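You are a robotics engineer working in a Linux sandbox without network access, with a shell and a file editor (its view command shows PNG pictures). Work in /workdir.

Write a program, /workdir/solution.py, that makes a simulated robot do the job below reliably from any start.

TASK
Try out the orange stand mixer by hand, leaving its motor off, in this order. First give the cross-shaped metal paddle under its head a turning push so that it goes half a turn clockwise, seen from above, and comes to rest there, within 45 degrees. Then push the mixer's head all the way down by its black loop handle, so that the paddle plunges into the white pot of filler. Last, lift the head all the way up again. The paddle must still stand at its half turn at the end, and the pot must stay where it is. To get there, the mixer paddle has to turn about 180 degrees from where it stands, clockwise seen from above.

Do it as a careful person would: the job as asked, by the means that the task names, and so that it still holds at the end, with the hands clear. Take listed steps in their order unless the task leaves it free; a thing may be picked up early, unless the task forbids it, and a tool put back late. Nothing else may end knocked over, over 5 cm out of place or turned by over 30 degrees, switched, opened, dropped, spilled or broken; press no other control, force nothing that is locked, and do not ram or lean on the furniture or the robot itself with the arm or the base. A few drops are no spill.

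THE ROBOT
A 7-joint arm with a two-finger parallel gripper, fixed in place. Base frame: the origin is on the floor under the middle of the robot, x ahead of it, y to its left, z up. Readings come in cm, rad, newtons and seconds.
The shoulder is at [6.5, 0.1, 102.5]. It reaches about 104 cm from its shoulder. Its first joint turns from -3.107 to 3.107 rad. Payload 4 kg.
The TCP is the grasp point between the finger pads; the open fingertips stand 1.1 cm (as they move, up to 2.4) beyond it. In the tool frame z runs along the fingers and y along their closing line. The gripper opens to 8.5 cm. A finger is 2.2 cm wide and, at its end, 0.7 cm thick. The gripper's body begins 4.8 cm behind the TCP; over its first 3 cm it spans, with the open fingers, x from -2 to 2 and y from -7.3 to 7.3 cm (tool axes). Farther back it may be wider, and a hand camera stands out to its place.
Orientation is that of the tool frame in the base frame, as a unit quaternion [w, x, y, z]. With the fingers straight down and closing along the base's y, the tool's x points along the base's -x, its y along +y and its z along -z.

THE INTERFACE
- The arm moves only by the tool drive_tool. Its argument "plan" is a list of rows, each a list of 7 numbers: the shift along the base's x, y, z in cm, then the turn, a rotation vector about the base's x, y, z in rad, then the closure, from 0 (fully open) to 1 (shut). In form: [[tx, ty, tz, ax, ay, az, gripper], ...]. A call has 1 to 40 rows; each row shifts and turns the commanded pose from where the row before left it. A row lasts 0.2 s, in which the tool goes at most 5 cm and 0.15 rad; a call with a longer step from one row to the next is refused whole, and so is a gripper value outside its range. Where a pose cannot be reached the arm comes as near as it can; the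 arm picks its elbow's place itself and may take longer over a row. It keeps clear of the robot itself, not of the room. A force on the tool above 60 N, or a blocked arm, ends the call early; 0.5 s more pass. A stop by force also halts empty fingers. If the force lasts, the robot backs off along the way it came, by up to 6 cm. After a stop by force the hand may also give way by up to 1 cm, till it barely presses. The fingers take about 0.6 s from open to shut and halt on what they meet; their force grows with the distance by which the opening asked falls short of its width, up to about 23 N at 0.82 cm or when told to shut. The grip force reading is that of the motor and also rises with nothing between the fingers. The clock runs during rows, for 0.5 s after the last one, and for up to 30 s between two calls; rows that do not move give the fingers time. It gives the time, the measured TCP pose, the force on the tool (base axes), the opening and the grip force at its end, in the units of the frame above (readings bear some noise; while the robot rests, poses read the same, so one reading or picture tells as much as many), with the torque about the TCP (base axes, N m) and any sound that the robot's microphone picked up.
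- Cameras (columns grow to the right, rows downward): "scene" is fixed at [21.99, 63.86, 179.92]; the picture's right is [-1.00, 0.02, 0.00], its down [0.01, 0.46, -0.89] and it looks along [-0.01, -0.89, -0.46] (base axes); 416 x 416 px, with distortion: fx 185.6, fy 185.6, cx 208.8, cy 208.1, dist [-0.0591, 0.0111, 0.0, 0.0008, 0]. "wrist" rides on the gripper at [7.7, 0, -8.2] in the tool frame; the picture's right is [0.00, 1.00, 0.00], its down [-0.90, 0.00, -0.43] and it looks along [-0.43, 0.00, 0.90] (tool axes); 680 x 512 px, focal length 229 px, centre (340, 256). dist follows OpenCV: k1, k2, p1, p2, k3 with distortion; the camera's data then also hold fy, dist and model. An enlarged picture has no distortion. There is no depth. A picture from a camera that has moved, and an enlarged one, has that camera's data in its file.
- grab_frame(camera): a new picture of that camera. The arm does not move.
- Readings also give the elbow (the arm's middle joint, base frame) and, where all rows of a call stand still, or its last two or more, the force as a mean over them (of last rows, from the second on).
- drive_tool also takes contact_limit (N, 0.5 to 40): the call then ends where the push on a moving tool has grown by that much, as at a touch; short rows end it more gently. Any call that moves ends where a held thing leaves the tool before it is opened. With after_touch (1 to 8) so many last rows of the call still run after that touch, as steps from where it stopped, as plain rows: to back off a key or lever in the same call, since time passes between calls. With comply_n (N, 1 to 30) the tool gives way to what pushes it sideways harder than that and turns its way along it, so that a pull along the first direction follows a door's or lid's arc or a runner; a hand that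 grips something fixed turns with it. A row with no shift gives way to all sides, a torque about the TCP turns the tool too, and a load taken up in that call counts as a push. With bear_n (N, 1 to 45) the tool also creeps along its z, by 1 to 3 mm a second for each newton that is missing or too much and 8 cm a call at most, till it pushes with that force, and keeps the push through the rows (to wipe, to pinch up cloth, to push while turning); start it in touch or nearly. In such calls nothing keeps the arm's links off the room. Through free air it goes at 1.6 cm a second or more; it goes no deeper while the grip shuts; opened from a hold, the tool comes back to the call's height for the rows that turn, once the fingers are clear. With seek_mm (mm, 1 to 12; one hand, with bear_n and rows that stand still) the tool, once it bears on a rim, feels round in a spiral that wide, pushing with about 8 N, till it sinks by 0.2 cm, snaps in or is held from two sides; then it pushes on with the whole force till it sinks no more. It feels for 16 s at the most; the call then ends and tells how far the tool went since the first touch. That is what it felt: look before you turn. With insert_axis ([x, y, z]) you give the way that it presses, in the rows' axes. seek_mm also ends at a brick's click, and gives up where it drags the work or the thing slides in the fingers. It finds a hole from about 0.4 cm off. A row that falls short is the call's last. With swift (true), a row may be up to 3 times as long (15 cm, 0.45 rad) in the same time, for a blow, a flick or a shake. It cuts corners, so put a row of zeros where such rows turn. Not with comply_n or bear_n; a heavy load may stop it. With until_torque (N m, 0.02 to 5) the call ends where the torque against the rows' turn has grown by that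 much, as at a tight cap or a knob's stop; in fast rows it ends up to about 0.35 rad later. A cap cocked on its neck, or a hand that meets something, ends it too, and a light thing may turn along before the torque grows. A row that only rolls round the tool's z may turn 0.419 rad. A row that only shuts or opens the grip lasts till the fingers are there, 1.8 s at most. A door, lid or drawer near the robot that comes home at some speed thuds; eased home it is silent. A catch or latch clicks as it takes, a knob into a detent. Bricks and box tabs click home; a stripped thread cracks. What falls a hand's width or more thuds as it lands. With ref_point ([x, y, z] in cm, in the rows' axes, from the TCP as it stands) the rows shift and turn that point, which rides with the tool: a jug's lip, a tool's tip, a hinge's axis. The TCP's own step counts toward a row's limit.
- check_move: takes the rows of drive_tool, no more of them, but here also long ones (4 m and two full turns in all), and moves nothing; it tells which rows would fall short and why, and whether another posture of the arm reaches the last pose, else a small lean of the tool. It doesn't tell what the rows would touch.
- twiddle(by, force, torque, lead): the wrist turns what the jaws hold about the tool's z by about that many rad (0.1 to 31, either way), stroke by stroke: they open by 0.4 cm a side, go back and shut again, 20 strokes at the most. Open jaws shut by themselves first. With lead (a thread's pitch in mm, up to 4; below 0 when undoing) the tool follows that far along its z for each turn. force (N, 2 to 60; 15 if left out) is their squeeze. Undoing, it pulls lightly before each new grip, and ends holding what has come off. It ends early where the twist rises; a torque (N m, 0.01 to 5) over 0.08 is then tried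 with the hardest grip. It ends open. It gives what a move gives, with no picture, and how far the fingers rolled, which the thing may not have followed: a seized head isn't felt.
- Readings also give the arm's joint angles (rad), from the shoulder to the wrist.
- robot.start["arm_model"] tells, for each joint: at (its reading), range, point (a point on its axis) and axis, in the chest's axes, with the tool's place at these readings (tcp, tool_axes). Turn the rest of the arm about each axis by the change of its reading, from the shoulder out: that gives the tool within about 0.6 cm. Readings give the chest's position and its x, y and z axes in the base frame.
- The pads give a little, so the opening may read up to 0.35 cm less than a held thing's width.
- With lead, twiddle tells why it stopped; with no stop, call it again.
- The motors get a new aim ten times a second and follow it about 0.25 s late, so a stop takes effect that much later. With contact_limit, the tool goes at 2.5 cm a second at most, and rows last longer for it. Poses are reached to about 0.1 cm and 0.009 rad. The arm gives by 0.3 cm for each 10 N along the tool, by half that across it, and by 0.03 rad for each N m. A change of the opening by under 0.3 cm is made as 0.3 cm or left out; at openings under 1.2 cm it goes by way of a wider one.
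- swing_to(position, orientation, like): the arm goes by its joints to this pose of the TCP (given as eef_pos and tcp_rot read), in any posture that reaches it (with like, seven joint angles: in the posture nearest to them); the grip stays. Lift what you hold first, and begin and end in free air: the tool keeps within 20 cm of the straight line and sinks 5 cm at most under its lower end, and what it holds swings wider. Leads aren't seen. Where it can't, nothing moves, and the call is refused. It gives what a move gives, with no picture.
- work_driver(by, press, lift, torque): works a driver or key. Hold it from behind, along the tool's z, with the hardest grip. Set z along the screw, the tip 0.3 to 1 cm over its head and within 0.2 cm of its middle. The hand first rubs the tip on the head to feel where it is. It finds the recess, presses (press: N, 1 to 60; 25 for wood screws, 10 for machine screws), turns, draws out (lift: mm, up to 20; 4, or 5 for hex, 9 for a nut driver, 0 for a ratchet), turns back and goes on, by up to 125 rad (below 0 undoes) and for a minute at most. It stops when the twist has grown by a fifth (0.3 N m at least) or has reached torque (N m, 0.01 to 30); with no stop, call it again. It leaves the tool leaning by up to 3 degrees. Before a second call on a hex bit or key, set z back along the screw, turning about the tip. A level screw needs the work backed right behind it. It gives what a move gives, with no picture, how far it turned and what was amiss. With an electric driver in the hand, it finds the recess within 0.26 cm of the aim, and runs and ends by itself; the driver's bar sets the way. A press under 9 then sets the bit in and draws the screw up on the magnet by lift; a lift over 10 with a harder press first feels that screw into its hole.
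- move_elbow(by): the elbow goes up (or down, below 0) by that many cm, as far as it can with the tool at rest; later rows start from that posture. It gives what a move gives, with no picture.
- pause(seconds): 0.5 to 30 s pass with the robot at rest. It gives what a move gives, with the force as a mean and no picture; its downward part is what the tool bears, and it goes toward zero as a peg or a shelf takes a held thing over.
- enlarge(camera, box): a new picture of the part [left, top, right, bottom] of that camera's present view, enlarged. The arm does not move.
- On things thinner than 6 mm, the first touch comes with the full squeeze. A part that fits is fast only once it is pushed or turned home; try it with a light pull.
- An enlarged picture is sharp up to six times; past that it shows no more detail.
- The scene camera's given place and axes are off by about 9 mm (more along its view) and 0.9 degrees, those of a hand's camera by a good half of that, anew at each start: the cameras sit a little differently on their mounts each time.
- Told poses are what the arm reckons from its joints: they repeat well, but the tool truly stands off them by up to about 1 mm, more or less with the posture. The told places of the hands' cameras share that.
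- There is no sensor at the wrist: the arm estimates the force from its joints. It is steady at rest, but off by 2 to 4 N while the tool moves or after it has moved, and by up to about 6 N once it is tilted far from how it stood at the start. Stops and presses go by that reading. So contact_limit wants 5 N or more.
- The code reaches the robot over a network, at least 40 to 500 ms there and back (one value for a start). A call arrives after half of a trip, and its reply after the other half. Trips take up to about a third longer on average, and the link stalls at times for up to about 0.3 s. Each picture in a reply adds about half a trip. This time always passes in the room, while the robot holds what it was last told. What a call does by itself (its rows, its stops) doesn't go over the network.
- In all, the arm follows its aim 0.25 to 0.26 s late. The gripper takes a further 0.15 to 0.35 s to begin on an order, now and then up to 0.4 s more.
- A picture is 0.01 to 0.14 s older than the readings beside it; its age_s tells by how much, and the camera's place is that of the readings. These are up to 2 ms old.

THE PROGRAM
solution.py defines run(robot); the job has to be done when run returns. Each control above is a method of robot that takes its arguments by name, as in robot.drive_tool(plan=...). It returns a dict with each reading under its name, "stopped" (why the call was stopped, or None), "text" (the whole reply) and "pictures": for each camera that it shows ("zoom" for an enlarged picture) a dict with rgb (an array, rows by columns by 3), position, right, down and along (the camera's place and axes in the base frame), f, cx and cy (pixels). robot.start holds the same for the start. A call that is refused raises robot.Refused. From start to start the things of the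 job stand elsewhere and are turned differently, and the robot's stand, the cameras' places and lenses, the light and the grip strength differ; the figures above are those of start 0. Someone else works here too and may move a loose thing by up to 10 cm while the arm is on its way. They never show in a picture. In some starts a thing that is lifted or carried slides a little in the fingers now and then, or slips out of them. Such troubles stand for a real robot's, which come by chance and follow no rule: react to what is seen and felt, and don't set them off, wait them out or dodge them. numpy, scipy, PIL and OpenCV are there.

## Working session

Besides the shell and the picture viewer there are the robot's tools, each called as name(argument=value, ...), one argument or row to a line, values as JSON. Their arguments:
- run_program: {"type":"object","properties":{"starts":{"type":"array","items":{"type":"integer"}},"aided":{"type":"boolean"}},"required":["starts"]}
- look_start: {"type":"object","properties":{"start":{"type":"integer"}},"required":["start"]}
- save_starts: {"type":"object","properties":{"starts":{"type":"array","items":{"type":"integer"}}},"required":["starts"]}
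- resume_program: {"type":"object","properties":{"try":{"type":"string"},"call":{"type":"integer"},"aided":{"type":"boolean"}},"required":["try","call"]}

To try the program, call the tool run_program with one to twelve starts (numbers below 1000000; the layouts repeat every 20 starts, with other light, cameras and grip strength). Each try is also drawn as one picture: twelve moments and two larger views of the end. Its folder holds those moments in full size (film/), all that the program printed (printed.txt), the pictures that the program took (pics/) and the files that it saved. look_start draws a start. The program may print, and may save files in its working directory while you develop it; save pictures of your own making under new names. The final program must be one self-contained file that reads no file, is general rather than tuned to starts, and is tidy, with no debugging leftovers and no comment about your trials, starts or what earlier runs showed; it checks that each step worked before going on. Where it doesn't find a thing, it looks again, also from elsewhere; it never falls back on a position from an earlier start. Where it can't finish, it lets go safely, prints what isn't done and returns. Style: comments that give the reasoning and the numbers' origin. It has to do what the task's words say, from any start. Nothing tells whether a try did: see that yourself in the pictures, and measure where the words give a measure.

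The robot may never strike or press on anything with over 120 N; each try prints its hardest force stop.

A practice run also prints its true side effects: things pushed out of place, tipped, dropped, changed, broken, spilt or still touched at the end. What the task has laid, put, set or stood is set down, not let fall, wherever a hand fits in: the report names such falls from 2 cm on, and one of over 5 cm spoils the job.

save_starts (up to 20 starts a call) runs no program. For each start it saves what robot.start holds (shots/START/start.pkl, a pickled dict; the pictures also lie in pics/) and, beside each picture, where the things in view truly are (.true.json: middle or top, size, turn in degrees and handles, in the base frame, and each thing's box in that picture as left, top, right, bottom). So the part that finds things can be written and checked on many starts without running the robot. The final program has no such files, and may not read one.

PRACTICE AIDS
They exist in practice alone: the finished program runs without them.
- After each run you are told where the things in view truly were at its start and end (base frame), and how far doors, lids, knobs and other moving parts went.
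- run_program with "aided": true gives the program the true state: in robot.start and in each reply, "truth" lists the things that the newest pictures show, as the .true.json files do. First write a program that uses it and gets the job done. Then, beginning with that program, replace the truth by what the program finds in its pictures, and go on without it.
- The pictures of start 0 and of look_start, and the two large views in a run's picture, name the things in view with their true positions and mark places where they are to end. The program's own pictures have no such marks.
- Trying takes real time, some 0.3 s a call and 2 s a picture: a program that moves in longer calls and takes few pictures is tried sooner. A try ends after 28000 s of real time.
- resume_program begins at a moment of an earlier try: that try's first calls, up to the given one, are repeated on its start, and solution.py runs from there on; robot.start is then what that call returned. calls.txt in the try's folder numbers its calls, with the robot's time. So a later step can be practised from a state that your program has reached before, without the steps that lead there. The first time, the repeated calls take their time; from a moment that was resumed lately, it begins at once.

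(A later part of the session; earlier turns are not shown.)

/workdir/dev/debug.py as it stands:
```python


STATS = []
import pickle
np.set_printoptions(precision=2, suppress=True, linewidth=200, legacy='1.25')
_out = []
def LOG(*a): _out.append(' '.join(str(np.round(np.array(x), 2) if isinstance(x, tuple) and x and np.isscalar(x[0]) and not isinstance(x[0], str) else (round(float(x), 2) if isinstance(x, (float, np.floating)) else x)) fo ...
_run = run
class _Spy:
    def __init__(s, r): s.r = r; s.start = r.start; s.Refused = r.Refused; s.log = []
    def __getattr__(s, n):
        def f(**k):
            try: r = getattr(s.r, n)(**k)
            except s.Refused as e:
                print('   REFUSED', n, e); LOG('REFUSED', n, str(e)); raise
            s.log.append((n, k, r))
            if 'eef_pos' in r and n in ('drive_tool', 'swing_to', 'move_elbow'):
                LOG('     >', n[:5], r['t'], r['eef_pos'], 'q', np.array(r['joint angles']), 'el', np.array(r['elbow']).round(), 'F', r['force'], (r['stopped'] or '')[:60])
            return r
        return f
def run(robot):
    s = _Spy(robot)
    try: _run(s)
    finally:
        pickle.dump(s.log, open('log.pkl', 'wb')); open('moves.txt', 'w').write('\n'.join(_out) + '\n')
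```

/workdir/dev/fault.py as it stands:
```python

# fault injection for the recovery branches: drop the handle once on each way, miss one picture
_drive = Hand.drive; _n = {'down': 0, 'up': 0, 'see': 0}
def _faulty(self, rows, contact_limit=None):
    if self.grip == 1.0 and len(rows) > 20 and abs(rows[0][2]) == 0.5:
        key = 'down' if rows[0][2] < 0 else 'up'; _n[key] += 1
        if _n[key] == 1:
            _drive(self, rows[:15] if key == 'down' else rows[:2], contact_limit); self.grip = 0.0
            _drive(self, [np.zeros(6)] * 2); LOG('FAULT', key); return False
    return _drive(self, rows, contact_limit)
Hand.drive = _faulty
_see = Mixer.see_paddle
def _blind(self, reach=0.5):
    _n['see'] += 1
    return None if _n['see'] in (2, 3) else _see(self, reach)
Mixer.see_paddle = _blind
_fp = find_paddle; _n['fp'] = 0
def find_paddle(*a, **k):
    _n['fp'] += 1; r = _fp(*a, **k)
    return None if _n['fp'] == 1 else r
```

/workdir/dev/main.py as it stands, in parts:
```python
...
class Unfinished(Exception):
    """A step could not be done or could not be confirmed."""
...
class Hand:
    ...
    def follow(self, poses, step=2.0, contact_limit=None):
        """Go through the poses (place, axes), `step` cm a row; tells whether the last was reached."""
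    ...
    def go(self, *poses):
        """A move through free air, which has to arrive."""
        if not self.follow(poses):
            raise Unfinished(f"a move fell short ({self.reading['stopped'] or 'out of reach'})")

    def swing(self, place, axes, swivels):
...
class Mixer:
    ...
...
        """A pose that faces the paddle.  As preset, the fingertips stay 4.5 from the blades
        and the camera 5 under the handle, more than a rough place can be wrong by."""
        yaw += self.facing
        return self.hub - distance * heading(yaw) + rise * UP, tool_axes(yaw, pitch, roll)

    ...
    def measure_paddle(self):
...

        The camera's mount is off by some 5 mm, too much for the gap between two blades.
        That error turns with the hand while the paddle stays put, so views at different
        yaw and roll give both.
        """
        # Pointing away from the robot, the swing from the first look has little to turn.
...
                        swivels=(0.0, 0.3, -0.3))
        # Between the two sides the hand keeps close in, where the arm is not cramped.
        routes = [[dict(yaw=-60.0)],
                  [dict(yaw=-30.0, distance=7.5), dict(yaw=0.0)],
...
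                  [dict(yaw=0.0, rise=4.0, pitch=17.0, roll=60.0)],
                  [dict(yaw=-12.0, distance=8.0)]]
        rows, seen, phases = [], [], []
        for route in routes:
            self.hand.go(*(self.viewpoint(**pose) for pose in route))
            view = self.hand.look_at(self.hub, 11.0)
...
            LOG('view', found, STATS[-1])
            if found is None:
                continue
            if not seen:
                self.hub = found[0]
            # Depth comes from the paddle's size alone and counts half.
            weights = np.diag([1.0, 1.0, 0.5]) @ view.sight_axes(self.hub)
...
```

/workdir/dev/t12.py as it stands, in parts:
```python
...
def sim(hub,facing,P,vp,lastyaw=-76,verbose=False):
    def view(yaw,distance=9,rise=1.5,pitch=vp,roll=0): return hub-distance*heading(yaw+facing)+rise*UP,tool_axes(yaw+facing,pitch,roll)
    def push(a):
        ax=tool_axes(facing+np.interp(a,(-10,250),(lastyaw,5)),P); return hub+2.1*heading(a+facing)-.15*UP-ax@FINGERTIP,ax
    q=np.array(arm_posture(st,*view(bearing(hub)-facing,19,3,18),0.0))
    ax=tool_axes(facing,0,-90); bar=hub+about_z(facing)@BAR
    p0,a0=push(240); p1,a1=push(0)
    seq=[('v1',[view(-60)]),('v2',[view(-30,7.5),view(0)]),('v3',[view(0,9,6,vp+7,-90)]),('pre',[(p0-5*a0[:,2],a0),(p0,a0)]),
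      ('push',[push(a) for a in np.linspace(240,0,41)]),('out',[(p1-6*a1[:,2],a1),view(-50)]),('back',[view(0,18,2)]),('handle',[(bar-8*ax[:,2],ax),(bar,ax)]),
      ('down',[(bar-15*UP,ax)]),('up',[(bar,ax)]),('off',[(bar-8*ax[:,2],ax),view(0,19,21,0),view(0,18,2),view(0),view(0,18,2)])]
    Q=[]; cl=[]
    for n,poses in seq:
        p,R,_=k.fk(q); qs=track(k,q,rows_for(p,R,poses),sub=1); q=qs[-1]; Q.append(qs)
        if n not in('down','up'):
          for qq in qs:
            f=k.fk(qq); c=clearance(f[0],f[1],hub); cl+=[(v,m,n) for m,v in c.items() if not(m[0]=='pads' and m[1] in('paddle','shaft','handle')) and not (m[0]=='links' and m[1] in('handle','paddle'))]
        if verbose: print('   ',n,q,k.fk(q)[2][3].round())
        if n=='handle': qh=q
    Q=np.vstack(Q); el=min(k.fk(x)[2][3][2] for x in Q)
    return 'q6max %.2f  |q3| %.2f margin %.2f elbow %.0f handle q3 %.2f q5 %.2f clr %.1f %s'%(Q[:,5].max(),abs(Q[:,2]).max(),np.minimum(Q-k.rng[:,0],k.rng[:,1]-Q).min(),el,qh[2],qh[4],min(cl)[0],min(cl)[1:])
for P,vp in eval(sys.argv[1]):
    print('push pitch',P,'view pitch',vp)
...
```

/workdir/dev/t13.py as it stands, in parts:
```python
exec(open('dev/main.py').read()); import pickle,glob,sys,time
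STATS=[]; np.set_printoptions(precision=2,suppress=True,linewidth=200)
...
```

```bash
cd /workdir && cut -c1-150 runs/010_start3/moves.txt | grep -v "^     >" ; tail -8 runs/010_start3/moves.txt | cut -c1-170; python3 - <<'E'
import pickle,numpy as np
L=pickle.load(open('runs/010_start3/log.pkl','rb'))
for n,k,r in L[-7:]:
    print(n, len(k.get('plan',[])), np.sum(k['plan'],axis=0).round(2) if 'plan' in k else '', r.get('eef_pos'), r.get('tcp_rot'), r.get('width'))
E
```

```text
head 0.72 [ 66.51 -35.48 108.39] -3.79
view None [0.61 0.23 0.58]
view (array([ 66.17, -35.4 , 108.71]), 0.5) [0.56 0.21 0.48]
view (array([ 66.35, -35.11, 109.22]), 0.0) [0.52 0.15 0.5 ]
view (array([ 66.1 , -35.11, 108.43]), 0.0) [0.57 0.2  0.49]
calib [ 66.39 -35.01 108.78   0.41   0.16  -0.11] 0.06 0.0 [ 0.  -0.5 -0.5]
view (array([ 66.14, -35.44, 108.67]), 0.5) [0.59 0.19 0.53]
calib [ 66.16 -35.   108.84   0.42   0.07   0.13] 0.14 0.03 [ 0.  -0.5 -0.5  0. ]
head 0.65 [ 66.5  -35.54 108.38] -2.15
view (array([ 65.72, -35.36, 108.83]), 0.0) [0.63 0.19 0.6 ]
view (array([ 66.25, -35.4 , 108.69]), 0.0) [0.57 0.18 0.46]
view (array([ 66.43, -35.16, 109.11]), 0.0) [0.55 0.18 0.49]
calib [ 65.96 -35.02 108.88   0.37  -0.05   0.31] 0.42 0.06 [0. 0. 0.]
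see (array([ 65.78, -35.  , 109.01]), 62.0) [0.45 0.19 0.48]
leg 180.0 28.0 True
see (array([ 65.9 , -34.94, 108.94]), 23.0) [0.59 0.17 0.54]
leg 120.0 67.0 True
see (array([ 65.9 , -34.94, 108.94]), 22.5) [0.6  0.18 0.55]
see (array([ 65.91, -34.99, 108.9 ]), 17.5) [0.54 0.18 0.42]
leg 112.5 72.5 True
see (array([ 65.86, -34.88, 108.97]), 48.0) [0.47 0.19 0.48]
leg 52.5 132.0 True
see (array([ 65.86, -34.92, 109.  ]), 0.0) [0.54 0.2  0.53]
leg 4.5 180.0 True
see (array([ 65.9 , -34.94, 108.94]), -1.0) [0.65 0.14 0.59]
pot [0.   0.16 0.  ] ('pot', 0.72359824, 0.25124818)
FAULT down
slide end 8.32 [-0.9, -1.0, 5.4] 8.51
     > drive 113.1 [57.03, -34.66, 121.29] q [-0.9   0.38  0.18  1.92  1.14 -1.22  0.79] el [ 15. -12. 142.] F [-0.2, -1.5, 13.4] 
     > drive 115.3 [57.04, -34.67, 121.3] q [-0.9   0.38  0.18  1.92  1.14 -1.22  0.78] el [ 15. -12. 142.] F [-0.9, -1.0, 5.4] 
FAULT down
slide end 8.32 [-0.9, -1.0, 5.4] 8.51
     > drive 116.3 [57.03, -34.67, 121.3] q [-0.9   0.38  0.18  1.92  1.14 -1.22  0.78] el [ 15. -12. 142.] F [-0.9, -1.0, 5.4] 
     > drive 117.6 [48.97, -34.33, 120.35] q [-1.03  0.31  0.24  2.05  1.27 -1.38  0.8 ] el [ 12. -11. 143.] F [1.0, -2.8, 4.5] 
     > drive 118.6 [49.03, -34.35, 120.37] q [-1.03  0.31  0.24  2.05  1.27 -1.38  0.8 ] el [ 12. -12. 142.] F [1.3, -2.5, 4.5] 
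     > drive 120.2 [41.0, -34.02, 120.39] q [-1.19  0.27  0.32  2.11  1.43 -1.55  0.8 ] el [ 10. -11. 143.] F [1.3, -3.3, 3.6] 
drive_tool 2 [0. 0. 0. 0. 0. 0. 2.] [57.02, -34.66, 127.94] [0.509, 0.509, 0.49, 0.491] 1.76
drive_tool 15 [ 0.   0.  -7.5  0.   0.   0.  15. ] [57.03, -34.66, 121.29] [0.514, 0.506, 0.487, 0.493] 1.76
drive_tool 2 [0. 0. 0. 0. 0. 0. 0.] [57.04, -34.67, 121.3] [0.513, 0.506, 0.487, 0.494] 8.51
drive_tool 2 [0. 0. 0. 0. 0. 0. 0.] [57.03, -34.67, 121.3] [0.513, 0.506, 0.487, 0.494] 8.51
drive_tool 4 [-7.99  0.3  -0.11  0.    0.    0.    0.  ] [48.97, -34.33, 120.35] [0.51, 0.51, 0.49, 0.49] 8.51
drive_tool 2 [0. 0. 0. 0. 0. 0. 0.] [49.03, -34.35, 120.37] [0.51, 0.509, 0.49, 0.491] 8.51
drive_tool 5 [-7.99  0.3  -0.02  0.    0.    0.    0.  ] [41.0, -34.02, 120.39] [0.51, 0.51, 0.49, 0.49] 8.51
```

```bash
cd /workdir && python3 - <<'E'
s=open('dev/main.py').read()
def rep(a,b):
    global s
    assert s.count(a)==1,(s.count(a),a)
    s=s.replace(a,b)
rep('''        if not self.follow(poses):
            raise Unfinished(f"a move fell short ({self.reading['stopped'] or 'out of reach'})")
''','''        arrived = self.follow(poses)
        if not arrived and not self.reading["stopped"]:
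            # Rows count from the commanded pose, and a load can leave that off the measured one.
            arrived = self.follow(poses[-1:])
        if not arrived:
            raise Unfinished(f"a move fell short ({self.reading['stopped'] or 'out of reach'})")
''')
a=s.index("        # Between the two sides the hand"); b=s.index("        rows, seen, phases")
s=s[:a]+'''        # Three views are enough; the other two stand in for any that fails.  Rolled, the
        # camera is beside the hand, which then rises to keep it looking down on the blades.
        poses = [dict(yaw=-60.0), dict(yaw=0.0), dict(yaw=0.0, rise=5.0, pitch=17.0, roll=-90.0),
                 dict(yaw=-60.0, rise=3.0, roll=-40.0), dict(yaw=-10.0, rise=4.0, roll=-80.0)]
'''+s[b:]
rep('''        for route in routes:
            self.hand.go(*(self.viewpoint(**pose) for pose in route))
''','''        for pose in poses:
            self.hand.go(self.viewpoint(**pose))
''')
open('dev/main.py','w').write(s)
E
python3 - <<'E'
import re
s=open('/workdir/dev/t12.py').read()
s=s.replace("('v2',[view(-30,7.5),view(0)]),('v3',[view(0,9,6,vp+7,-90)]),","('v2',[view(0)]),('v3',[view(0,9,5,vp+7,-90)]),*EXTRA(view),")
s=s.replace("for P,vp in eval","EXTRA=eval(sys.argv[2])\nfor P,vp in eval").replace("not(m[0]=='pads' and m[1] in('paddle','shaft','handle'))","n not in ('push','pre','out') and not(m[0]=='pads' and m[1] in('handle',))")
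open('/workdir/dev/t12.py','w').write(s)
E
python3 dev/t12.py "[(10,10)]" "lambda v:[]";python3 dev/t12.py "[(10,10)]" "lambda v:[('v4',[v(-60,9,3,10,-40)])]"; python3 dev/t12.py "[(10,10)]" "lambda v:[('v4',[v(-60,9,3,10,-40)]),('v5',[v(-10,9,4,10,-80)])]"
```

```text
push pitch 10 view pitch 10
  66 -30 q6max -0.58  |q3| 0.41 margin 0.10 elbow 135 handle q3 -0.06 q5 1.19 clr 3.1 (('pads', 'motor'), 'handle')
  66 -40 q6max -0.56  |q3| 0.24 margin 0.21 elbow 133 handle q3 0.09 q5 1.30 clr 3.1 (('pads', 'motor'), 'handle')
  71 -35 q6max -0.56  |q3| 0.35 margin 0.26 elbow 132 handle q3 0.22 q5 1.18 clr 3.1 (('pads', 'motor'), 'handle')
  76 -30 q6max -0.54  |q3| 0.56 margin 0.33 elbow 128 handle q3 0.38 q5 1.05 clr 3.1 (('pads', 'motor'), 'handle')
  76 -40 q6max -0.38  |q3| 0.92 margin 0.45 elbow 126 handle q3 0.38 q5 1.16 clr 3.1 (('pads', 'motor'), 'handle')
push pitch 10 view pitch 10
  66 -30 q6max -0.32  |q3| 1.19 margin 0.10 elbow 128 handle q3 -0.64 q5 1.22 clr 3.1 (('pads', 'motor'), 'handle')
  66 -40 q6max 2.04  |q3| 1.91 margin 0.00 elbow 104 handle q3 -1.44 q5 1.90 clr 3.1 (('pads', 'motor'), 'handle')
  71 -35 q6max 2.04  |q3| 1.91 margin 0.00 elbow 105 handle q3 -1.66 q5 2.58 clr 3.1 (('pads', 'motor'), 'handle')
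  76 -30 q6max -0.41  |q3| 0.82 margin 0.33 elbow 129 handle q3 -0.20 q5 1.08 clr 3.1 (('pads', 'motor'), 'handle')
  76 -40 q6max 0.39  |q3| 1.74 margin 0.45 elbow 108 handle q3 -0.35 q5 1.34 clr 3.1 (('pads', 'motor'), 'handle')
push pitch 10 view pitch 10
  66 -30 q6max -0.58  |q3| 0.46 margin 0.10 elbow 135 handle q3 -0.14 q5 1.19 clr 3.1 (('pads', 'motor'), 'handle')
  66 -40 q6max -0.56  |q3| 0.28 margin 0.21 elbow 133 handle q3 0.02 q5 1.31 clr 3.1 (('pads', 'motor'), 'handle')
  71 -35 q6max -0.56  |q3| 0.29 margin 0.26 elbow 132 handle q3 0.16 q5 1.19 clr 3.1 (('pads', 'motor'), 'handle')
  76 -30 q6max -0.54  |q3| 0.54 margin 0.33 elbow 128 handle q3 0.36 q5 1.05 clr 3.1 (('pads', 'motor'), 'handle')
  76 -40 q6max -0.41  |q3| 0.86 margin 0.45 elbow 126 handle q3 0.36 q5 1.17 clr 3.1 (('pads', 'motor'), 'handle')
```

```bash
cd /workdir && python3 - <<'E'
s=open('dev/main.py').read()
def rep(a,b):
    global s
    assert s.count(a)==1,(s.count(a),a)
    s=s.replace(a,b)
a=s.index("        # Three views are enough"); b=s.index("        rows, seen, phases")
s=s[:a]+'''        # Three views are enough; the other two stand in for any that fails.  Rolled, the
        # camera is beside the hand, which then rises to keep it looking down on the blades.
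        front = self.viewpoint
        routes = [[dict(yaw=-60.0)],
                  [dict(yaw=0.0)],
                  [dict(yaw=0.0, rise=5.0, pitch=17.0, roll=-90.0)],
                  [dict(yaw=0.0), dict(yaw=-55.0, rise=3.0)],
                  [dict(yaw=0.0), dict(yaw=0.0, rise=4.0, roll=70.0)]]
'''.replace("        front = self.viewpoint\n","")+s[b:]
rep('''        for pose in poses:
            self.hand.go(self.viewpoint(**pose))
''','''        for route in routes:
            self.hand.go(*(self.viewpoint(**pose) for pose in route))
''')
open('dev/main.py','w').write(s)
E
python3 dev/t12.py "[(10,10)]" "lambda v:[('v4',[v(0),v(-55,9,3)])]"; python3 dev/t12.py "[(10,10)]" "lambda v:[('v4',[v(0),v(-55,9,3)]),('v5',[v(0),v(0,9,4,10,70)])]"; cat dev/main.py dev/debug.py dev/fault.py > solution.py; python3 -m py_compile solution.py
```

```text
push pitch 10 view pitch 10
  66 -30 q6max -0.58  |q3| 0.46 margin 0.10 elbow 135 handle q3 -0.15 q5 1.19 clr 3.1 (('pads', 'motor'), 'handle')
  66 -40 q6max -0.56  |q3| 0.35 margin 0.21 elbow 133 handle q3 -0.05 q5 1.32 clr 3.1 (('pads', 'motor'), 'handle')
  71 -35 q6max -0.56  |q3| 0.26 margin 0.26 elbow 132 handle q3 0.11 q5 1.19 clr 3.1 (('pads', 'motor'), 'handle')
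  76 -30 q6max -0.54  |q3| 0.48 margin 0.33 elbow 129 handle q3 0.31 q5 1.05 clr 3.1 (('pads', 'motor'), 'handle')
  76 -40 q6max -0.49  |q3| 0.66 margin 0.45 elbow 127 handle q3 0.24 q5 1.20 clr 3.1 (('pads', 'motor'), 'handle')
push pitch 10 view pitch 10
  66 -30 q6max -0.58  |q3| 0.58 margin 0.10 elbow 135 handle q3 -0.07 q5 1.19 clr 3.1 (('pads', 'motor'), 'handle')
  66 -40 q6max -0.56  |q3| 0.35 margin 0.21 elbow 133 handle q3 0.03 q5 1.31 clr 3.1 (('pads', 'motor'), 'handle')
  71 -35 q6max -0.56  |q3| 0.35 margin 0.26 elbow 132 handle q3 0.19 q5 1.18 clr 3.1 (('pads', 'motor'), 'handle')
  76 -30 q6max -0.54  |q3| 0.59 margin 0.33 elbow 128 handle q3 0.40 q5 1.05 clr 3.1 (('pads', 'motor'), 'handle')
  76 -40 q6max -0.44  |q3| 0.82 margin 0.45 elbow 127 handle q3 0.33 q5 1.17 clr 3.1 (('pads', 'motor'), 'handle')
```

run_program(
  starts=[13,3],
  aided=true,
)

```text
start 13: the program ran to its end; ended at 178 s after 74 calls; force stops 0; side effects: none; picture: runs/011_start13/film.png
truly, at the start (base frame, cm): mixer paddle middle [76.0, -40.0, 111.1], turned to 0.0 degrees (shut 0.0, open 360.0); mixer head middle [79.5, -40.0, 129.4], slid to 0.0 (shut 0.0, open 15.0); blue sleeved connector middle [60.0, -1.5, 88.9], turned -90.0 degrees; red sleeved connector middle [60.0, 11.0, 88.9], turned -90.0 degrees; filled pine block middle [60.0, -14.0, 89.0], turned -90.0 degrees; hot air switch middle [70.8, -10.5, 92.0], turned to 0.0 degrees (shut 0.0, open 90.0)
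truly, at the end (base frame, cm): mixer paddle middle [76.0, -40.0, 111.1], turned to 180.8 degrees (shut 0.0, open 360.0); mixer head middle [79.5, -40.0, 129.4], slid to 0.0 (shut 0.0, open 15.0); dust mask middle [55.0, -38.5, 91.2], turned -90.0 degrees; mixing pot middle [76.0, -40.0, 95.5], turned 0.0 degrees; mixer switch middle [68.3, -56.3, 93.2], turned to 0.0 degrees (shut 0.0, open 90.0); filled pine block middle [60.0, -14.0, 89.0], turned -90.0 degrees; hot air switch middle [70.8, -10.5, 92.0], turned to 0.0 degrees (shut 0.0, open 90.0); blue sleeved connector middle [60.0, -1.5, 88.9], turned -90.0 degrees
truly, parts that move: mixer paddle turns from 0 (shut) to 360 (open) degrees: 0 at the start, 0 to 180.8 on the way, 180.8 at the end; mixer head slides from 0 (shut) to 150 (open) mm: 0 at the start, 0 to 150 on the way, 0 at the end; hot air switch turns from 0 (shut) to 90 (open) degrees: 0 at the start, 0 to 0 on the way, 0 at the end; mixer switch turns from 0 (shut) to 90 (open) degrees: 0 at the start, 0 to 0 on the way, 0 at the end; shaker cover turns from 0 (shut) to 95 (open) degrees: -0 at the start, -0 to -0 on the way, -0 at the end; fourth finishing bench drawer slides from 0 (shut) to 400 (open) mm: 0 at the start, 0 to 0 on the way, 0 at the end; shaker cradle slides from -15 (shut) to 15 (open) mm: 0 at the start, 0 to 0 on the way, 0 at the end
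Done: the paddle stands 181 degrees clockwise, and the head went down and is up again.

start 3: the program ran to its end; ended at 154 s after 73 calls; force stops 0; side effects: none; picture: runs/011_start3/film.png
truly, at the start (base frame, cm): mixer paddle middle [66.0, -35.0, 111.1], turned to 0.0 degrees (shut 0.0, open 360.0); mixer head middle [69.5, -35.0, 129.4], slid to 0.0 (shut 0.0, open 15.0); blue sleeved connector middle [50.0, 3.5, 88.9], turned -90.0 degrees; filled pine block middle [50.0, -9.0, 89.0], turned -90.0 degrees; hot air switch middle [60.8, -5.5, 92.0], turned to 0.0 degrees (shut 0.0, open 90.0); red sleeved connector middle [50.0, 16.0, 88.9], turned -90.0 degrees; dust mask middle [45.0, -38.0, 91.2], turned -90.0 degrees
truly, at the end (base frame, cm): mixer paddle middle [66.0, -35.0, 111.1], turned to 176.8 degrees (shut 0.0, open 360.0); mixer head middle [69.5, -35.0, 129.4], slid to 0.0 (shut 0.0, open 15.0); dust mask middle [45.0, -38.0, 91.2], turned -90.0 degrees; mixing pot middle [66.0, -35.0, 95.5], turned 0.0 degrees; mixer switch middle [58.3, -51.3, 93.2], turned to 0.0 degrees (shut 0.0, open 90.0); filled pine block middle [50.0, -9.0, 89.0], turned -90.0 degrees; hot air switch middle [60.8, -5.5, 92.0], turned to 0.0 degrees (shut 0.0, open 90.0); blue sleeved connector middle [50.0, 3.5, 88.9], turned -90.0 degrees
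truly, parts that move: mixer paddle turns from 0 (shut) to 360 (open) degrees: 0 at the start, 0 to 176.8 on the way, 176.8 at the end; mixer head slides from 0 (shut) to 150 (open) mm: 0 at the start, 0 to 150 on the way, 0 at the end; hot air switch turns from 0 (shut) to 90 (open) degrees: 0 at the start, 0 to 0 on the way, 0 at the end; mixer switch turns from 0 (shut) to 90 (open) degrees: 0 at the start, 0 to 0 on the way, 0 at the end; shaker cover turns from 0 (shut) to 95 (open) degrees: -0 at the start, -0 to -0 on the way, -0 at the end; fourth finishing bench drawer slides from 0 (shut) to 400 (open) mm: 0 at the start, 0 to 0 on the way, 0 at the end; shaker cradle slides from -15 (shut) to 15 (open) mm: 0 at the start, 0 to 0 on the way, 0 at the end
Done: the paddle stands 176 degrees clockwise, and the head went down and is up again.
```

```bash
cd /workdir && for s in 3 13; do grep -E "^(drop|slide|FAULT|calib|leg)" runs/011_start$s/moves.txt | cut -c1-120; done; cat dev/main.py
```

```text
calib [ 66.02 -35.02 108.88   0.4   -0.02   0.18] 0.4 0.04 [0. 0. 0.]
leg 180.0 27.5 True
leg 120.0 69.0 True
leg 110.5 76.0 True
leg 50.5 137.0 True
leg 7.5 176.5 True
FAULT down
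slide end 8.08 [0.4, -2.1, 4.9] 8.51
drop 0.74 [ 66.26 -34.85 101.84]
slide 1.47 [0.0, -1.4, 14.3] 1.76
slide end -0.03 [-0.7, -1.3, 6.1] 1.76
FAULT up
slide end 14.1 [0.3, -1.0, 5.2] 8.48
drop 0.84 [ 66.12 -34.82  94.58]
slide 1.4 [0.0, 0.0, -6.3] 1.76
slide end 0.03 [-3.0, -1.6, -22.3] 1.76
drop 0.73 [ 66.2  -34.99 108.78]
calib [ 76.01 -39.99 108.93  -0.37  -0.07  -0.4 ] 0.4 0.03 [ 0.   0.  -0.5]
leg 180.33 29.83 True
leg 120.33 75.83 True
leg 104.5 85.33 True
leg 44.5 140.33 True
leg 4.83 180.83 True
FAULT down
slide end 8.36 [1.1, 0.5, 3.6] 8.5
drop 0.74 [ 76.16 -39.93 102.15]
slide 2.03 [2.5, 3.2, 10.9] 1.75
slide end -0.01 [2.9, 1.0, 27.3] 1.75
FAULT up
slide end 14.99 [2.4, 2.2, 0.8] 8.5
drop 0.86 [ 75.99 -39.88  93.92]
slide 1.63 [-0.4, 1.6, -10.5] 1.75
slide end 0.01 [-3.2, 6.1, -23.5] 1.75
drop 0.77 [ 76.25 -40.02 108.78]
"""Try out the stand mixer by hand: half-turn the paddle, push the head down, lift it.

The orange head is found by its colours, and the paddle under it by its edges.  One
open fingertip is set between two blades and carried round the shaft, while the hand
camera counts the turn.  Then the loop handle is gripped and slid from stop to stop.

Lengths are in cm, angles in degrees.  Yaw and blade angles count anticlockwise seen
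from above, so the paddle's clockwise turn makes them smaller.
"""
import cv2
import numpy as np
from scipy.optimize import least_squares, minimize
from scipy.spatial.transform import Rotation

# The mixer's own dimensions, triangulated from pictures of it.  They count from the
# "hub", where the shaft meets the blades' upper edges: x points from the handle to
# the column, z up.
BLADE_RADIUS, BLADE_HALF_THICKNESS, SHAFT_RADIUS = 3.0, 0.1, 0.37
RING_OUTER, RING_INNER, RING_TOP, RING_FOOT = 3.14, 2.94, -1.72, -2.48
POT_OUTER, POT_INNER, POT_RIM = 5.87, 5.67, -7.9
MOTOR_RADIUS, MOTOR_FOOT, MOTOR_TOP = 4.3, 16.1, 26.8
CAP_RADIUS, CAP_TOP = 4.8, 29.5
BRACKET = ((3.0, 18.3), (-3.5, 3.5), (16.6, 20.2))     # from the motor to the column
BAR = np.array([-9.0, 0.0, 19.1])                      # middle of the handle's bar
BAR_RADIUS, BAR_HALF_LENGTH, HANDLE_ROOT = 0.9, 5.8, (-1.0, 4.2)
TRAVEL = 15.0                                          # the head's way down the column

# The middle of the left pad's end face with the jaws open, in the tool frame: half the
# 8.5 opening plus half the 0.7 pad to the side, and 1.1 beyond the TCP.
FINGERTIP = np.array([0.0, -4.6, 1.1])
# Near the paddle the fingers point down by this much.  That lifts the finger's root off
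# the ring, and keeps the hand 30 or more out of line with the forearm, where the wrist locks.
PITCH = 10.0
# The pad's lower corner hangs 1.1 under FINGERTIP.  With that 0.1 under the blades'
# tops, it overlaps them by 1.2 and clears the ring by 0.5; at radius 2.1 it is 0.9
# inside their ends and well clear of the shaft.
PUSH_DEPTH, PUSH_RADIUS = 0.1, 2.1
# The fingertip's place round the shaft and the hand's yaw there, both from the mixer's
# x.  Yawing along keeps the finger's side off the next blade, and the hand on the
# mixer's open side.
PUSH_PLACES, PUSH_YAWS = (-10.0, 250.0), (-76.0, 5.0)
ENTRY_LAG = 60.0         # behind the blade: the finger's back needs the larger share of the gap
LEG = 60.0               # under a quarter turn between looks, so that like blades can't be confused
TURN_AIM, TURN_ALLOWED = 5.0, 35.0      # off the half turn; the task allows 45
HEAD_AGREEMENT = 0.35    # the head itself fits its shape by about 0.7, other orange things by about 0

UP = np.array([0.0, 0.0, 1.0])


class Unfinished(Exception):
    """A step could not be done or could not be confirmed."""


def heading(angle):
    """Level unit vector(s) at the given angle(s)."""
    angle = np.radians(angle)
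    return np.stack([np.cos(angle), np.sin(angle), np.zeros_like(angle)], axis=-1)


def bearing(vector):
    return float(np.degrees(np.arctan2(vector[1], vector[0])))


def wrap(angle, period):
    """The angle's equivalent that lies nearest to zero."""
    return (angle + period / 2) % period - period / 2


def about_z(angle):
    return Rotation.from_euler("z", angle, degrees=True).as_matrix()


def tool_axes(yaw, pitch, roll=0.0):
    """Tool frame with the fingers at yaw, pitched down; at roll 0 the camera is on top."""
    level = np.array([[0.0, 0.0, 1.0], [0.0, -1.0, 0.0], [1.0, 0.0, 0.0]])
    return Rotation.from_euler("ZY", [yaw, pitch], degrees=True).as_matrix() @ level @ about_z(roll)


# ---------------------------------------------------------------------------- seeing

class View:
    """A picture without distortion, and its camera."""

    def __init__(self, picture):
        self.rgb = np.asarray(picture["rgb"], np.uint8)
        self.eye = np.array(picture["position"], float)
        self.axes = np.column_stack([picture[k] for k in ("right", "down", "along")])
        self.f = picture["f"]
        self.centre = np.array([picture["cx"], picture["cy"]]) - 0.5
        if "dist" in picture:
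            cx, cy = self.centre
            lens = np.array([[self.f, 0, cx], [0, picture.get("fy", self.f), cy], [0, 0, 1]])
            ideal = np.array([[self.f, 0, cx], [0, self.f, cy], [0, 0, 1]])
            self.rgb = cv2.undistort(self.rgb, lens, np.array(picture["dist"], float), None, ideal)

    def project(self, points):
        local = (points - self.eye) @ self.axes
        return self.centre + self.f * local[..., :2] / np.maximum(local[..., 2:], 1.0)

    def ray(self, pixel):
        ray = self.axes @ np.append((pixel - self.centre) / self.f, 1.0)
        return ray / np.linalg.norm(ray)

    def sight_axes(self, point):
        """Rows: two directions across the line of sight to the point, and the one along it."""
        along = (point - self.eye) / np.linalg.norm(point - self.eye)
        across = np.cross(self.axes[:, 1], along)
        across /= np.linalg.norm(across)
        return np.array([across, np.cross(along, across), along])


def head_parts():
    """The head as convex solids, each a colour (0 orange, 1 dark) and its corner points."""
    circle = heading(np.arange(0.0, 360.0, 15.0))
    ball = BAR_RADIUS * np.vstack([circle[::2][:, order] for order in ([0, 1, 2], [0, 2, 1], [2, 0, 1])])
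    root, end = np.array([*HANDLE_ROOT, BAR[2]]), BAR + [0, BAR_HALF_LENGTH, 0]
    mirror = np.array([1, -1, 1])
    parts = [(0, np.array(np.meshgrid(*BRACKET)).reshape(3, -1).T),
             (0, np.vstack([MOTOR_RADIUS * circle + z * UP for z in (MOTOR_FOOT, MOTOR_TOP)])),
             (1, np.vstack([CAP_RADIUS * circle + z * UP for z in (MOTOR_TOP, CAP_TOP)]))]
    for a, b in ((root, end), (root * mirror, end * mirror), (end, end * mirror)):
        parts.append((1, np.vstack([a + ball, b + ball])))
    return parts


def colour_votes(rgb):
    """For each pixel, votes from -1 to 1 that it is orange and that it is dark."""
    red, green, blue = np.moveaxis(cv2.GaussianBlur(rgb.astype(np.float32), (0, 0), 0.7) + 8, 2, 0)
    # Measured against the picture's greys, log(red / green) is about 0.6 on the orange
    # paint and under 0.3 on wood; plain red has no more green than blue.
    redness, yellowness = np.log(red / green), np.log(green / blue)
    redness -= np.percentile(redness, 25)
    yellowness -= np.percentile(yellowness, 25)
    orange = np.clip(np.minimum(redness - 0.38, yellowness - 0.12) / 0.1, -1, 1)
    # Cap and handle have under 0.4 of the wall's brightness.
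    dark = np.clip((0.55 - red / np.percentile(red, 85)) / 0.15, -1, 1)
    return np.dstack([orange, np.minimum(dark, -orange)])


def fit_head(view, votes, pixel, area):
    """Fit the head's shape to one orange patch.  Gives (agreement, hub, facing)."""
    parts = head_parts()
    distance = view.f * np.sqrt(2 * MOTOR_RADIUS * (MOTOR_TOP - MOTOR_FOOT) / area)
    middle = view.eye + distance * view.ray(pixel)
    guess, axes = middle - (MOTOR_FOOT + MOTOR_TOP) / 2 * UP, view.sight_axes(middle)
    # A window 50 cm wide round the patch, at 4 px to the cm whatever the distance.
    size, scale = 200, 4 * distance / view.f
    offset = size / 2 - scale * pixel
    window = cv2.warpAffine(votes, np.column_stack([scale * np.eye(2), offset]), (size, size))

    def paint(x):
        hub, turn = guess + x[:3] @ axes, about_z(x[3])
        solids = [(colour, hub + corners @ turn.T) for colour, corners in parts]
        solids.sort(key=lambda solid: -np.linalg.norm(solid[1].mean(axis=0) - view.eye))
        canvas = np.zeros((size, size, 2), np.uint8)
        for colour, corners in solids:
            outline = cv2.convexHull(np.round(16 * (scale * view.project(corners) + offset)).astype(np.int32))
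            cv2.fillConvexPoly(canvas, outline, (255 * (1 - colour), 255 * colour), cv2.LINE_8, 4)
        return canvas / np.float32(255)

    def polish(x, steps):
        simplex = np.vstack([x, x + np.diag(steps)])
        return minimize(lambda y: -float(np.vdot(paint(y), window)), x, method="Nelder-Mead",
                        options={"initial_simplex": simplex, "xatol": 0.1, "fatol": 1.0, "maxfev": 200})

    # The mixer is worked from its handle's side, so that side is roughly toward the robot.
    steps = np.array([1.5, 1.5, 0.12 * distance, 20.0])
    fits = [polish(np.array([0, 0, 0, bearing(guess) + turn]), steps) for turn in (-45, 0, 45)]
    best = polish(min(fits, key=lambda fit: fit.fun).x, steps / 2).x
    canvas = paint(best)
    painted = canvas.sum(axis=(0, 1)) + 1
    # Both colours have to agree, and the shape has to cover the patch: a tiny head would
    # fit into any orange thing that has a dark neighbour.
    agreement = min(*((canvas * window).sum(axis=(0, 1)) / painted), painted[0] / (area * scale ** 2))
    return float(agreement), guess + best[:3] @ axes, float(best[3])


def find_head(view):
    """(agreement, hub, facing) of what looks most like the head; agreement is 1 at best."""
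    votes = colour_votes(view.rgb)
    patches = cv2.morphologyEx((votes[..., 0] > 0).astype(np.uint8), cv2.MORPH_CLOSE, np.ones((3, 3), np.uint8))
    _, _, stats, centres = cv2.connectedComponentsWithStats(patches)
    areas = stats[:, cv2.CC_STAT_AREA]
    # Under 40 px the head would be over 3 m away.
    largest = [i for i in 1 + np.argsort(-areas[1:])[:4] if areas[i] > 40]
    fits = [fit_head(view, votes, centres[i], areas[i]) for i in largest]
    return max(fits, key=lambda fit: fit[0], default=(-1.0, None, None))


class Edges:
    """How strong an edge a picture has at each pixel, for each of eight directions."""

    def __init__(self, view):
        self.view = view
        light = np.log(cv2.GaussianBlur(view.rgb.astype(np.float32), (0, 0), 1.2) + 20)
        dv, du = np.gradient(light, axis=(0, 1))
        slopes = np.array([np.linalg.norm(dv * np.cos(a) - du * np.sin(a), axis=2)
                           for a in np.arange(8, dtype=np.float32) * np.float32(np.pi / 8)])
        excess = np.maximum(slopes - np.roll(slopes, 4, axis=0), 0)
        # A step of 10 % in brightness scores about 0.5, and no edge more than 1, so that
        # faint steel on steel counts beside the stark edges of the background.
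        self.sharp = excess / (excess + 0.04)
        self.wide = np.array([cv2.dilate(layer, np.ones((5, 5), np.uint8)) for layer in self.sharp])

    def score(self, outline, origins, wide=False):
        """Mean edge strength along an outline (points, tangents), at each of the origins."""
        points, tangents = outline
        first = origins[0] + points
        du, dv = (self.view.project(first + 0.05 * tangents) - self.view.project(first)).T
        direction = np.round(np.arctan2(dv, du) * 8 / np.pi).astype(int) % 8
        u, v = np.moveaxis(np.round(self.view.project(origins[:, None] + points)).astype(int), -1, 0)
        layers = self.wide if wide else self.sharp
        inside = (u >= 0) & (u < layers.shape[2]) & (v >= 0) & (v < layers.shape[1])
        return (layers[direction, v * inside, u * inside] * inside).mean(axis=1)


def joined(outlines):
    return tuple(np.vstack(column) for column in zip(*outlines))


def arc(radius, height, angles):
    return radius * heading(angles) + height * UP, heading(angles + 90)


def line(start, direction, steps):
    return start + np.outer(steps, direction), np.tile(direction, (len(steps), 1))


def round_outline(near):
    """The shaft's sides and the part of the ring that no blade hides from the bearing `near`."""
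    top, foot = near + np.linspace(-110, 110, 24), near + np.linspace(-75, 75, 16)
    shaft = [line(SHAFT_RADIUS * heading(near + side), UP, np.linspace(0.4, 2.5, 6)) for side in (-90, 90)]
    return joined([arc(RING_OUTER, RING_TOP, top), arc(RING_INNER, RING_TOP, top),
                   arc(RING_OUTER, RING_FOOT, foot), *shaft])


def blade_outline(phase):
    """The upper edges and outer ends of the four blades, one of which points to `phase`."""
    outlines = []
    for angle in phase + np.arange(0.0, 360.0, 90.0):
        out, aside = heading(angle), BLADE_HALF_THICKNESS * heading(angle + 90)
        for face in (aside, -aside):
            outlines.append(line(face, out, np.linspace(0.7, BLADE_RADIUS - 0.1, 10)))
            outlines.append(line(face + BLADE_RADIUS * out, UP, np.linspace(RING_TOP + 0.3, -0.2, 3)))
    return joined(outlines)


def lattice(centre, axes, reaches, steps):
    """Points round the centre along the axes; the centre itself comes first."""
    ticks = [step * np.arange(-round(reach / step), round(reach / step) + 1) for reach, step in zip(reaches, steps)]
    return np.vstack([centre, centre + np.array(np.meshgrid(*ticks)).reshape(len(ticks), -1).T @ axes])


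def find_paddle(view, guess, reach):
    """(hub, phase) of the paddle within `reach` of the guess, or None."""
    edges, axes = Edges(view), view.sight_axes(guess)
    ring = round_outline(bearing(view.eye - guess))

    def best_of(hubs, phases, wide):
        round_score = edges.score(ring, hubs, wide)
        keep = np.argsort(-round_score)[:600]
        blades = np.array([edges.score(blade_outline(phase), hubs[keep], wide) for phase in phases])
        i, j = np.unravel_index(np.argmax(blades + round_score[keep]), blades.shape)
        return hubs[keep[j]], phases[i]

    # The steps match the width of the edges: about 4 px at first, then 1 px.
    phases = np.arange(0.0, 90.0, 3.0)
    hub, phase = best_of(lattice(guess, axes, (reach, reach, 1.5 * reach), (0.08, 0.08, 0.4)), phases, True)
    hub, phase = best_of(lattice(hub, axes, (0.12, 0.12, 0.6), (0.02, 0.02, 0.06)),
                         phase + np.arange(-4.0, 4.1, 0.5), False)
    found = edges.score(blade_outline(phase), hub[None])[0]
    rival = max(edges.score(blade_outline(phase + turn), hub[None])[0] for turn in np.arange(15.0, 76.0, 3.0))
    STATS.append((found, rival, edges.score(ring, hub[None])[0]))
    return (hub, float(phase)) if found > 0.2 and found > 1.5 * rival else None
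< truncated lines 309-389 >
...h'})")

    def swing(self, place, axes, swivels):
        """A long move through free air, into the first of these postures that it can get to."""
        pose = {"position": place.tolist(), "orientation": np.roll(Rotation.from_matrix(axes).as_quat(), 1).tolist()}
        for swivel in swivels:
            try:
                self.reading = self.robot.swing_to(like=arm_posture(self.robot.start, place, axes, swivel), **pose)
            except self.robot.Refused:
                continue
            if self.reading["stopped"]:
                raise Unfinished(f"a move was stopped ({self.reading['stopped']})")
            return
        self.go((place, axes))

    def set_grip(self, closure):
        self.grip = closure
        self.drive([np.zeros(6)] * 2)

    def back_off(self, distance):
        """Draw the fingers straight back the way they point."""
        self.go((self.place - distance * self.axes[:, 2], self.axes))

    def look(self):
        return View(self.robot.grab_frame(camera="wrist")["pictures"]["wrist"])

    def look_at(self, point, span):
        """An enlarged view of the point, `span` cm high at its distance."""
        local = ((point - self.place) @ self.axes - self.camera_place) @ self.camera_axes
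        size = self.camera_size
        half = size / 2 * min(1.0, self.camera_f * span / local[2] / size[1])
        middle = np.clip(size / 2 + self.camera_f * local[:2] / local[2], half, size - half)
        box = np.round([*(middle - half), *(middle + half)]).astype(int).tolist()
        return View(self.robot.enlarge(camera="wrist", box=box)["pictures"]["zoom"])


# ---------------------------------------------------------------------------- the job

class Mixer:
    """What is known of the mixer, and the steps of the job."""

    def __init__(self, hand):
        self.hand = hand
        self.hub = None                  # with the head up
        self.facing = None               # bearing of the mixer's x
        self.first_phase = None          # bearing of one blade before the push
        self.turned = 0.0                # clockwise since then
        self.drop = 0.0                  # how far the head is under its top
        self.camera_error = np.zeros(3)  # how far off the hand camera shows things, in its axes

    def viewpoint(self, yaw, distance=9.0, rise=1.5, pitch=PITCH, roll=0.0):
        """A pose that faces the paddle.  As preset, the fingertips stay 4.5 from the blades
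        and the camera 5 under the handle, more than a rough place can be wrong by."""
        yaw += self.facing
        return self.hub - distance * heading(yaw) + rise * UP, tool_axes(yaw, pitch, roll)

    def locate(self, scene):
        """Find the head from afar, then the paddle from near by."""
        agreement, hub, _ = find_head(scene)
        hint = [bearing(hub)] if agreement > HEAD_AGREEMENT else []
        for direction in hint + [0.0, -40.0, 40.0]:
            # High over the bench's edge; from here the camera takes in the mixer from cap to pot.
            # The elbow is then behind the shoulder, and goes to the right of the camera's mast.
            self.hand.swing(46.0 * heading(direction) + 140.0 * UP, tool_axes(direction, 20.0),
                            swivels=(0.3, 0.15, 0.5, 0.0, 0.8))
            agreement, self.hub, self.facing = find_head(self.hand.look())
            LOG('head', agreement, self.hub, self.facing)
            if agreement > HEAD_AGREEMENT and self.measure_paddle():
                return
        raise Unfinished("the mixer and its paddle were not found")

    def measure_paddle(self):
        """Fix the hub and the blades' bearing; tells whether that worked.

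        The camera's mount is off by some 5 mm, too much for the gap between two blades.
        That error turns with the hand while the paddle stays put, so views at different
        yaw and roll give both.
        """
        # Pointing away from the robot, the swing from the first look has little to turn.
        self.hand.swing(*self.viewpoint(bearing(self.hub) - self.facing, distance=19.0, rise=3.0, pitch=18.0),
                        swivels=(0.0, 0.3, -0.3))
        # Three views are enough; the other two stand in for any that fails.  Rolled, the
        # camera is beside the hand, which then rises to keep it looking down on the blades.
        routes = [[dict(yaw=-60.0)],
                  [dict(yaw=0.0)],
                  [dict(yaw=0.0, rise=5.0, pitch=17.0, roll=-90.0)],
                  [dict(yaw=0.0), dict(yaw=-55.0, rise=3.0)],
                  [dict(yaw=0.0), dict(yaw=0.0, rise=4.0, roll=70.0)]]
        rows, seen, phases = [], [], []
        for route in routes:
            self.hand.go(*(self.viewpoint(**pose) for pose in route))
            view = self.hand.look_at(self.hub, 11.0)
            found = find_paddle(view, self.hub, reach=2.0)
            LOG('view', found, STATS[-1])
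            if found is None:
                continue
            if not seen:
                self.hub = found[0]
            # Depth comes from the paddle's size alone and counts half.
            weights = np.diag([1.0, 1.0, 0.5]) @ view.sight_axes(self.hub)
            rows.append(weights @ np.hstack([np.eye(3), view.axes]))
            seen.append(weights @ found[0])
            phases.append(found[1])
            if len(seen) >= 3:
                model, measured = np.vstack(rows), np.concatenate(seen)
                answer, _, _, strengths = np.linalg.lstsq(model, measured, rcond=None)
                misfit, spread = np.abs(model @ answer - measured).max(), wrap(np.array(phases) - phases[0], 90)
                LOG('calib', answer, strengths[-1], misfit, spread)
                if strengths[-1] > 0.3 and misfit < 0.2 and np.ptp(spread) < 6:
                    self.hub, self.camera_error = answer[:3], answer[3:]
                    self.first_phase = phases[0] + spread.mean()
                    return True
        self.stand_back()
        return False

    def see_paddle(self, reach=0.5):
        """(hub, phase) as they are now, from where the hand is, or None."""
        view = self.hand.look_at(self.hub, 10.0)
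        error = view.axes @ self.camera_error
        found = find_paddle(view, self.hub + error, reach)
        LOG('see', found and (found[0] - error, found[1]), STATS[-1])
        return found and (found[0] - error, found[1])

    def count_turn(self, phase, expected):
        """The blades look alike every quarter turn: take the reading nearest to what is expected."""
        self.turned = expected + wrap(self.first_phase - phase - expected, 90)

    def push_pose(self, angle):
        """The pose with the fingertip at this bearing from the shaft."""
        axes = tool_axes(self.facing + np.interp(angle - self.facing, PUSH_PLACES, PUSH_YAWS), PITCH)
        return self.hub + PUSH_RADIUS * heading(angle) - PUSH_DEPTH * UP - axes @ FINGERTIP, axes

    def push_once(self):
        """Set the fingertip behind the blade at the front and carry it on toward the half turn."""
        # Of the four blades, the one from 20 degrees short of the front to 70 past it.
        blade = self.facing + 155 + wrap(self.first_phase - self.turned - self.facing - 155, 90)
        angle, last = blade + ENTRY_LAG, self.facing + PUSH_PLACES[0]
        place, axes = self.push_pose(angle)
        self.hand.go((place - 5 * axes[:, 2], axes))
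        # The paddle turns with about 1 N and the force reading drifts by 4: 10 N is a snag.
        free = self.hand.follow([(place, axes)], step=0.5, contact_limit=10)
        while free and 180 - self.turned > TURN_AIM and angle > last:
            # The blade never gains much on the finger, so asking for what is left can't overshoot.
            leg = min(LEG, 180 - self.turned, angle - last)
            way = angle - np.linspace(0, leg, int(leg / 6) + 2)[1:]
            free = self.hand.follow([self.push_pose(a) for a in way], contact_limit=10)
            angle -= leg
            found = self.see_paddle()
            self.count_turn((found or self.look_again())[1], self.turned + leg / 2)
            LOG('leg', angle, self.turned, free)
            if found is None:
                return
        self.hand.back_off(6.0)

    def look_again(self):
        """Draw the finger out and find the paddle from other sides."""
        self.hand.back_off(6.0)
        return self.inspect()

    def sides(self):
        """Bring the hand to one viewpoint after another, the nearest first."""
        now = wrap(bearing(self.hand.axes[:, 2]) - self.facing, 360)
        for yaw in sorted((0.0, -25.0, -50.0), key=lambda yaw: abs(yaw - now)):
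            self.hand.go(self.viewpoint(yaw))
            yield

    def stand_back(self):
        """In front of the handle and 7 clear of it, so that the hand can rise or sink."""
        self.hand.go(self.viewpoint(0.0, distance=18.0))

    def inspect(self, reach=1.0):
        """(hub, phase), looked at with the hand clear of the paddle."""
        for _ in self.sides():
            found = self.see_paddle(reach)
            if found:
                return found
        raise Unfinished("the paddle could not be seen")

    def turn_paddle(self):
        for _ in range(4):
            self.push_once()
            self.count_turn(self.inspect()[1], self.turned)
            if self.turned > 180 - 2 * TURN_AIM:
                break
        if abs(self.turned - 180) > TURN_ALLOWED:
            raise Unfinished(f"the paddle stands at {self.turned:.0f} degrees")

    def check_pot(self):
        """The ring has 2.5 of room all round in a centred pot; half of that has to be left."""
        rim = self.hub + POT_RIM * UP
        for _ in self.sides():
            view = self.hand.look_at(rim, 16.0)
            guess = rim + view.axes @ self.camera_error
            middle = find_pot(view, guess)
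            LOG('pot', None if middle is None else middle - guess, STATS[-1])
            if middle is not None and np.linalg.norm(middle - guess) < (POT_INNER - RING_OUTER) / 2:
                return
        raise Unfinished("the pot is not under the paddle")

    def bar(self, drop):
        return self.hub + about_z(self.facing) @ BAR - drop * UP

    def holds_bar(self):
        return abs(self.hand.reading["width"] - 2 * BAR_RADIUS) < 0.5

    def grip_handle(self):
        """One finger over the bar and one under it, so that the pads bear the load squarely."""
        bar, axes = self.bar(self.drop), tool_axes(self.facing, 0.0, -90.0)
        self.hand.go((bar - 8 * axes[:, 2], axes))
        if self.hand.follow([(bar, axes)], step=0.5, contact_limit=10):
            self.hand.set_grip(1.0)

    def let_go(self):
        self.hand.set_grip(0.0)
        self.hand.back_off(8.0)

    def slide_head(self, drop, force):
        """Slide the gripped head toward an end of its way; tells whether that end was felt."""
        height = self.bar(drop)[2]
        sense = 1.0 if drop == 0 else -1.0

        def left():
            return sense * (height - self.hand.place[2])

        def slide(way, step, limit):
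            return self.hand.drive([[0, 0, sense * step, 0, 0, 0]] * int(way / step), limit)

        if slide(left() - 1.0, 0.5, force):
            LOG('slide', left(), self.hand.reading['force'], self.hand.reading['width'])
            # The last cm is slow, and gentler because the guide's friction is already borne.
            # It asks for more than there is, by what the arm gives under the force (1 cm for
            # 15 N), so a hand that stays at the end's height stands against the stop.
            slide(left() + force / 15, 0.15, force - 7)
        LOG('slide end', left(), self.hand.reading['force'], self.hand.reading['width'])
        if not self.holds_bar():
            return False
        self.drop = self.bar(0.0)[2] - self.hand.place[2]
        return abs(left()) < 0.5

    def move_head(self, drop):
        """Take the head to an end stop.  If it sticks on the way, push harder; if the handle
        is missed or slips, look where the head is and take hold again."""
        for force in (15, 25, 40, 40):
            if not self.holds_bar():
                self.grip_handle()
            if self.holds_bar() and self.slide_head(drop, force):
                return
            if not self.holds_bar():
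                self.let_go()
                self.measure_drop()
        raise Unfinished("the head did not come to its end stop")

    def measure_drop(self):
        """From in front of the handle, see how far the head stands under its top."""
        self.hand.go(self.viewpoint(0.0, distance=19.0, rise=BAR[2] + 2.0, pitch=0.0))
        view = self.hand.look()
        agreement, hub, _ = find_head(view)
        LOG('drop', agreement, hub - view.axes @ self.camera_error)
        if agreement > HEAD_AGREEMENT:
            self.drop = float(np.clip((self.hub + view.axes @ self.camera_error - hub)[2], 0.0, TRAVEL))

    def plunge(self):
        self.check_pot()
        self.stand_back()
        self.move_head(TRAVEL)

    def lift(self):
        """Lift the head, and see from the paddle's height that it stays up with the hand off."""
        for _ in range(3):
            self.move_head(0.0)
            self.let_go()
            self.measure_drop()
            self.stand_back()
            # The head's outline tells its height to about 1; the paddle's edges do better.
            if self.drop < 1.5:
                hub, phase = self.inspect(reach=1.5)
                self.count_turn(phase, self.turned)
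                self.drop = self.hub[2] - hub[2]
                if self.drop < 0.4:
                    return
                self.stand_back()
        raise Unfinished(f"the head stands {self.drop:.1f} cm under its top")

    def confirm(self):
        """The paddle has kept its half turn and the pot its place."""
        if abs(self.turned - 180) > TURN_ALLOWED:
            raise Unfinished(f"the paddle has moved to {self.turned:.0f} degrees")
        self.check_pot()
        self.stand_back()


def run(robot):
    mixer = Mixer(Hand(robot))
    steps = [("find the mixer", lambda: mixer.locate(View(robot.start["pictures"]["scene"]))),
             ("turn the paddle half a turn", mixer.turn_paddle),
             ("push the head down", mixer.plunge),
             ("lift the head", mixer.lift),
             ("confirm the end state", mixer.confirm)]
    for done, (_, step) in enumerate(steps):
        try:
            step()
        except (Unfinished, robot.Refused) as trouble:
            print(f"Stopped: {trouble}. Not done: {', '.join(name for name, _ in steps[done:])}.")
            try:
                mixer.let_go()
            except (Unfinished, robot.Refused) as trouble:
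                print(f"The hand could not draw back: {trouble}.")
            return
    print(f"Done: the paddle stands {mixer.turned:.0f} degrees clockwise, and the head went down and is up again.")
```

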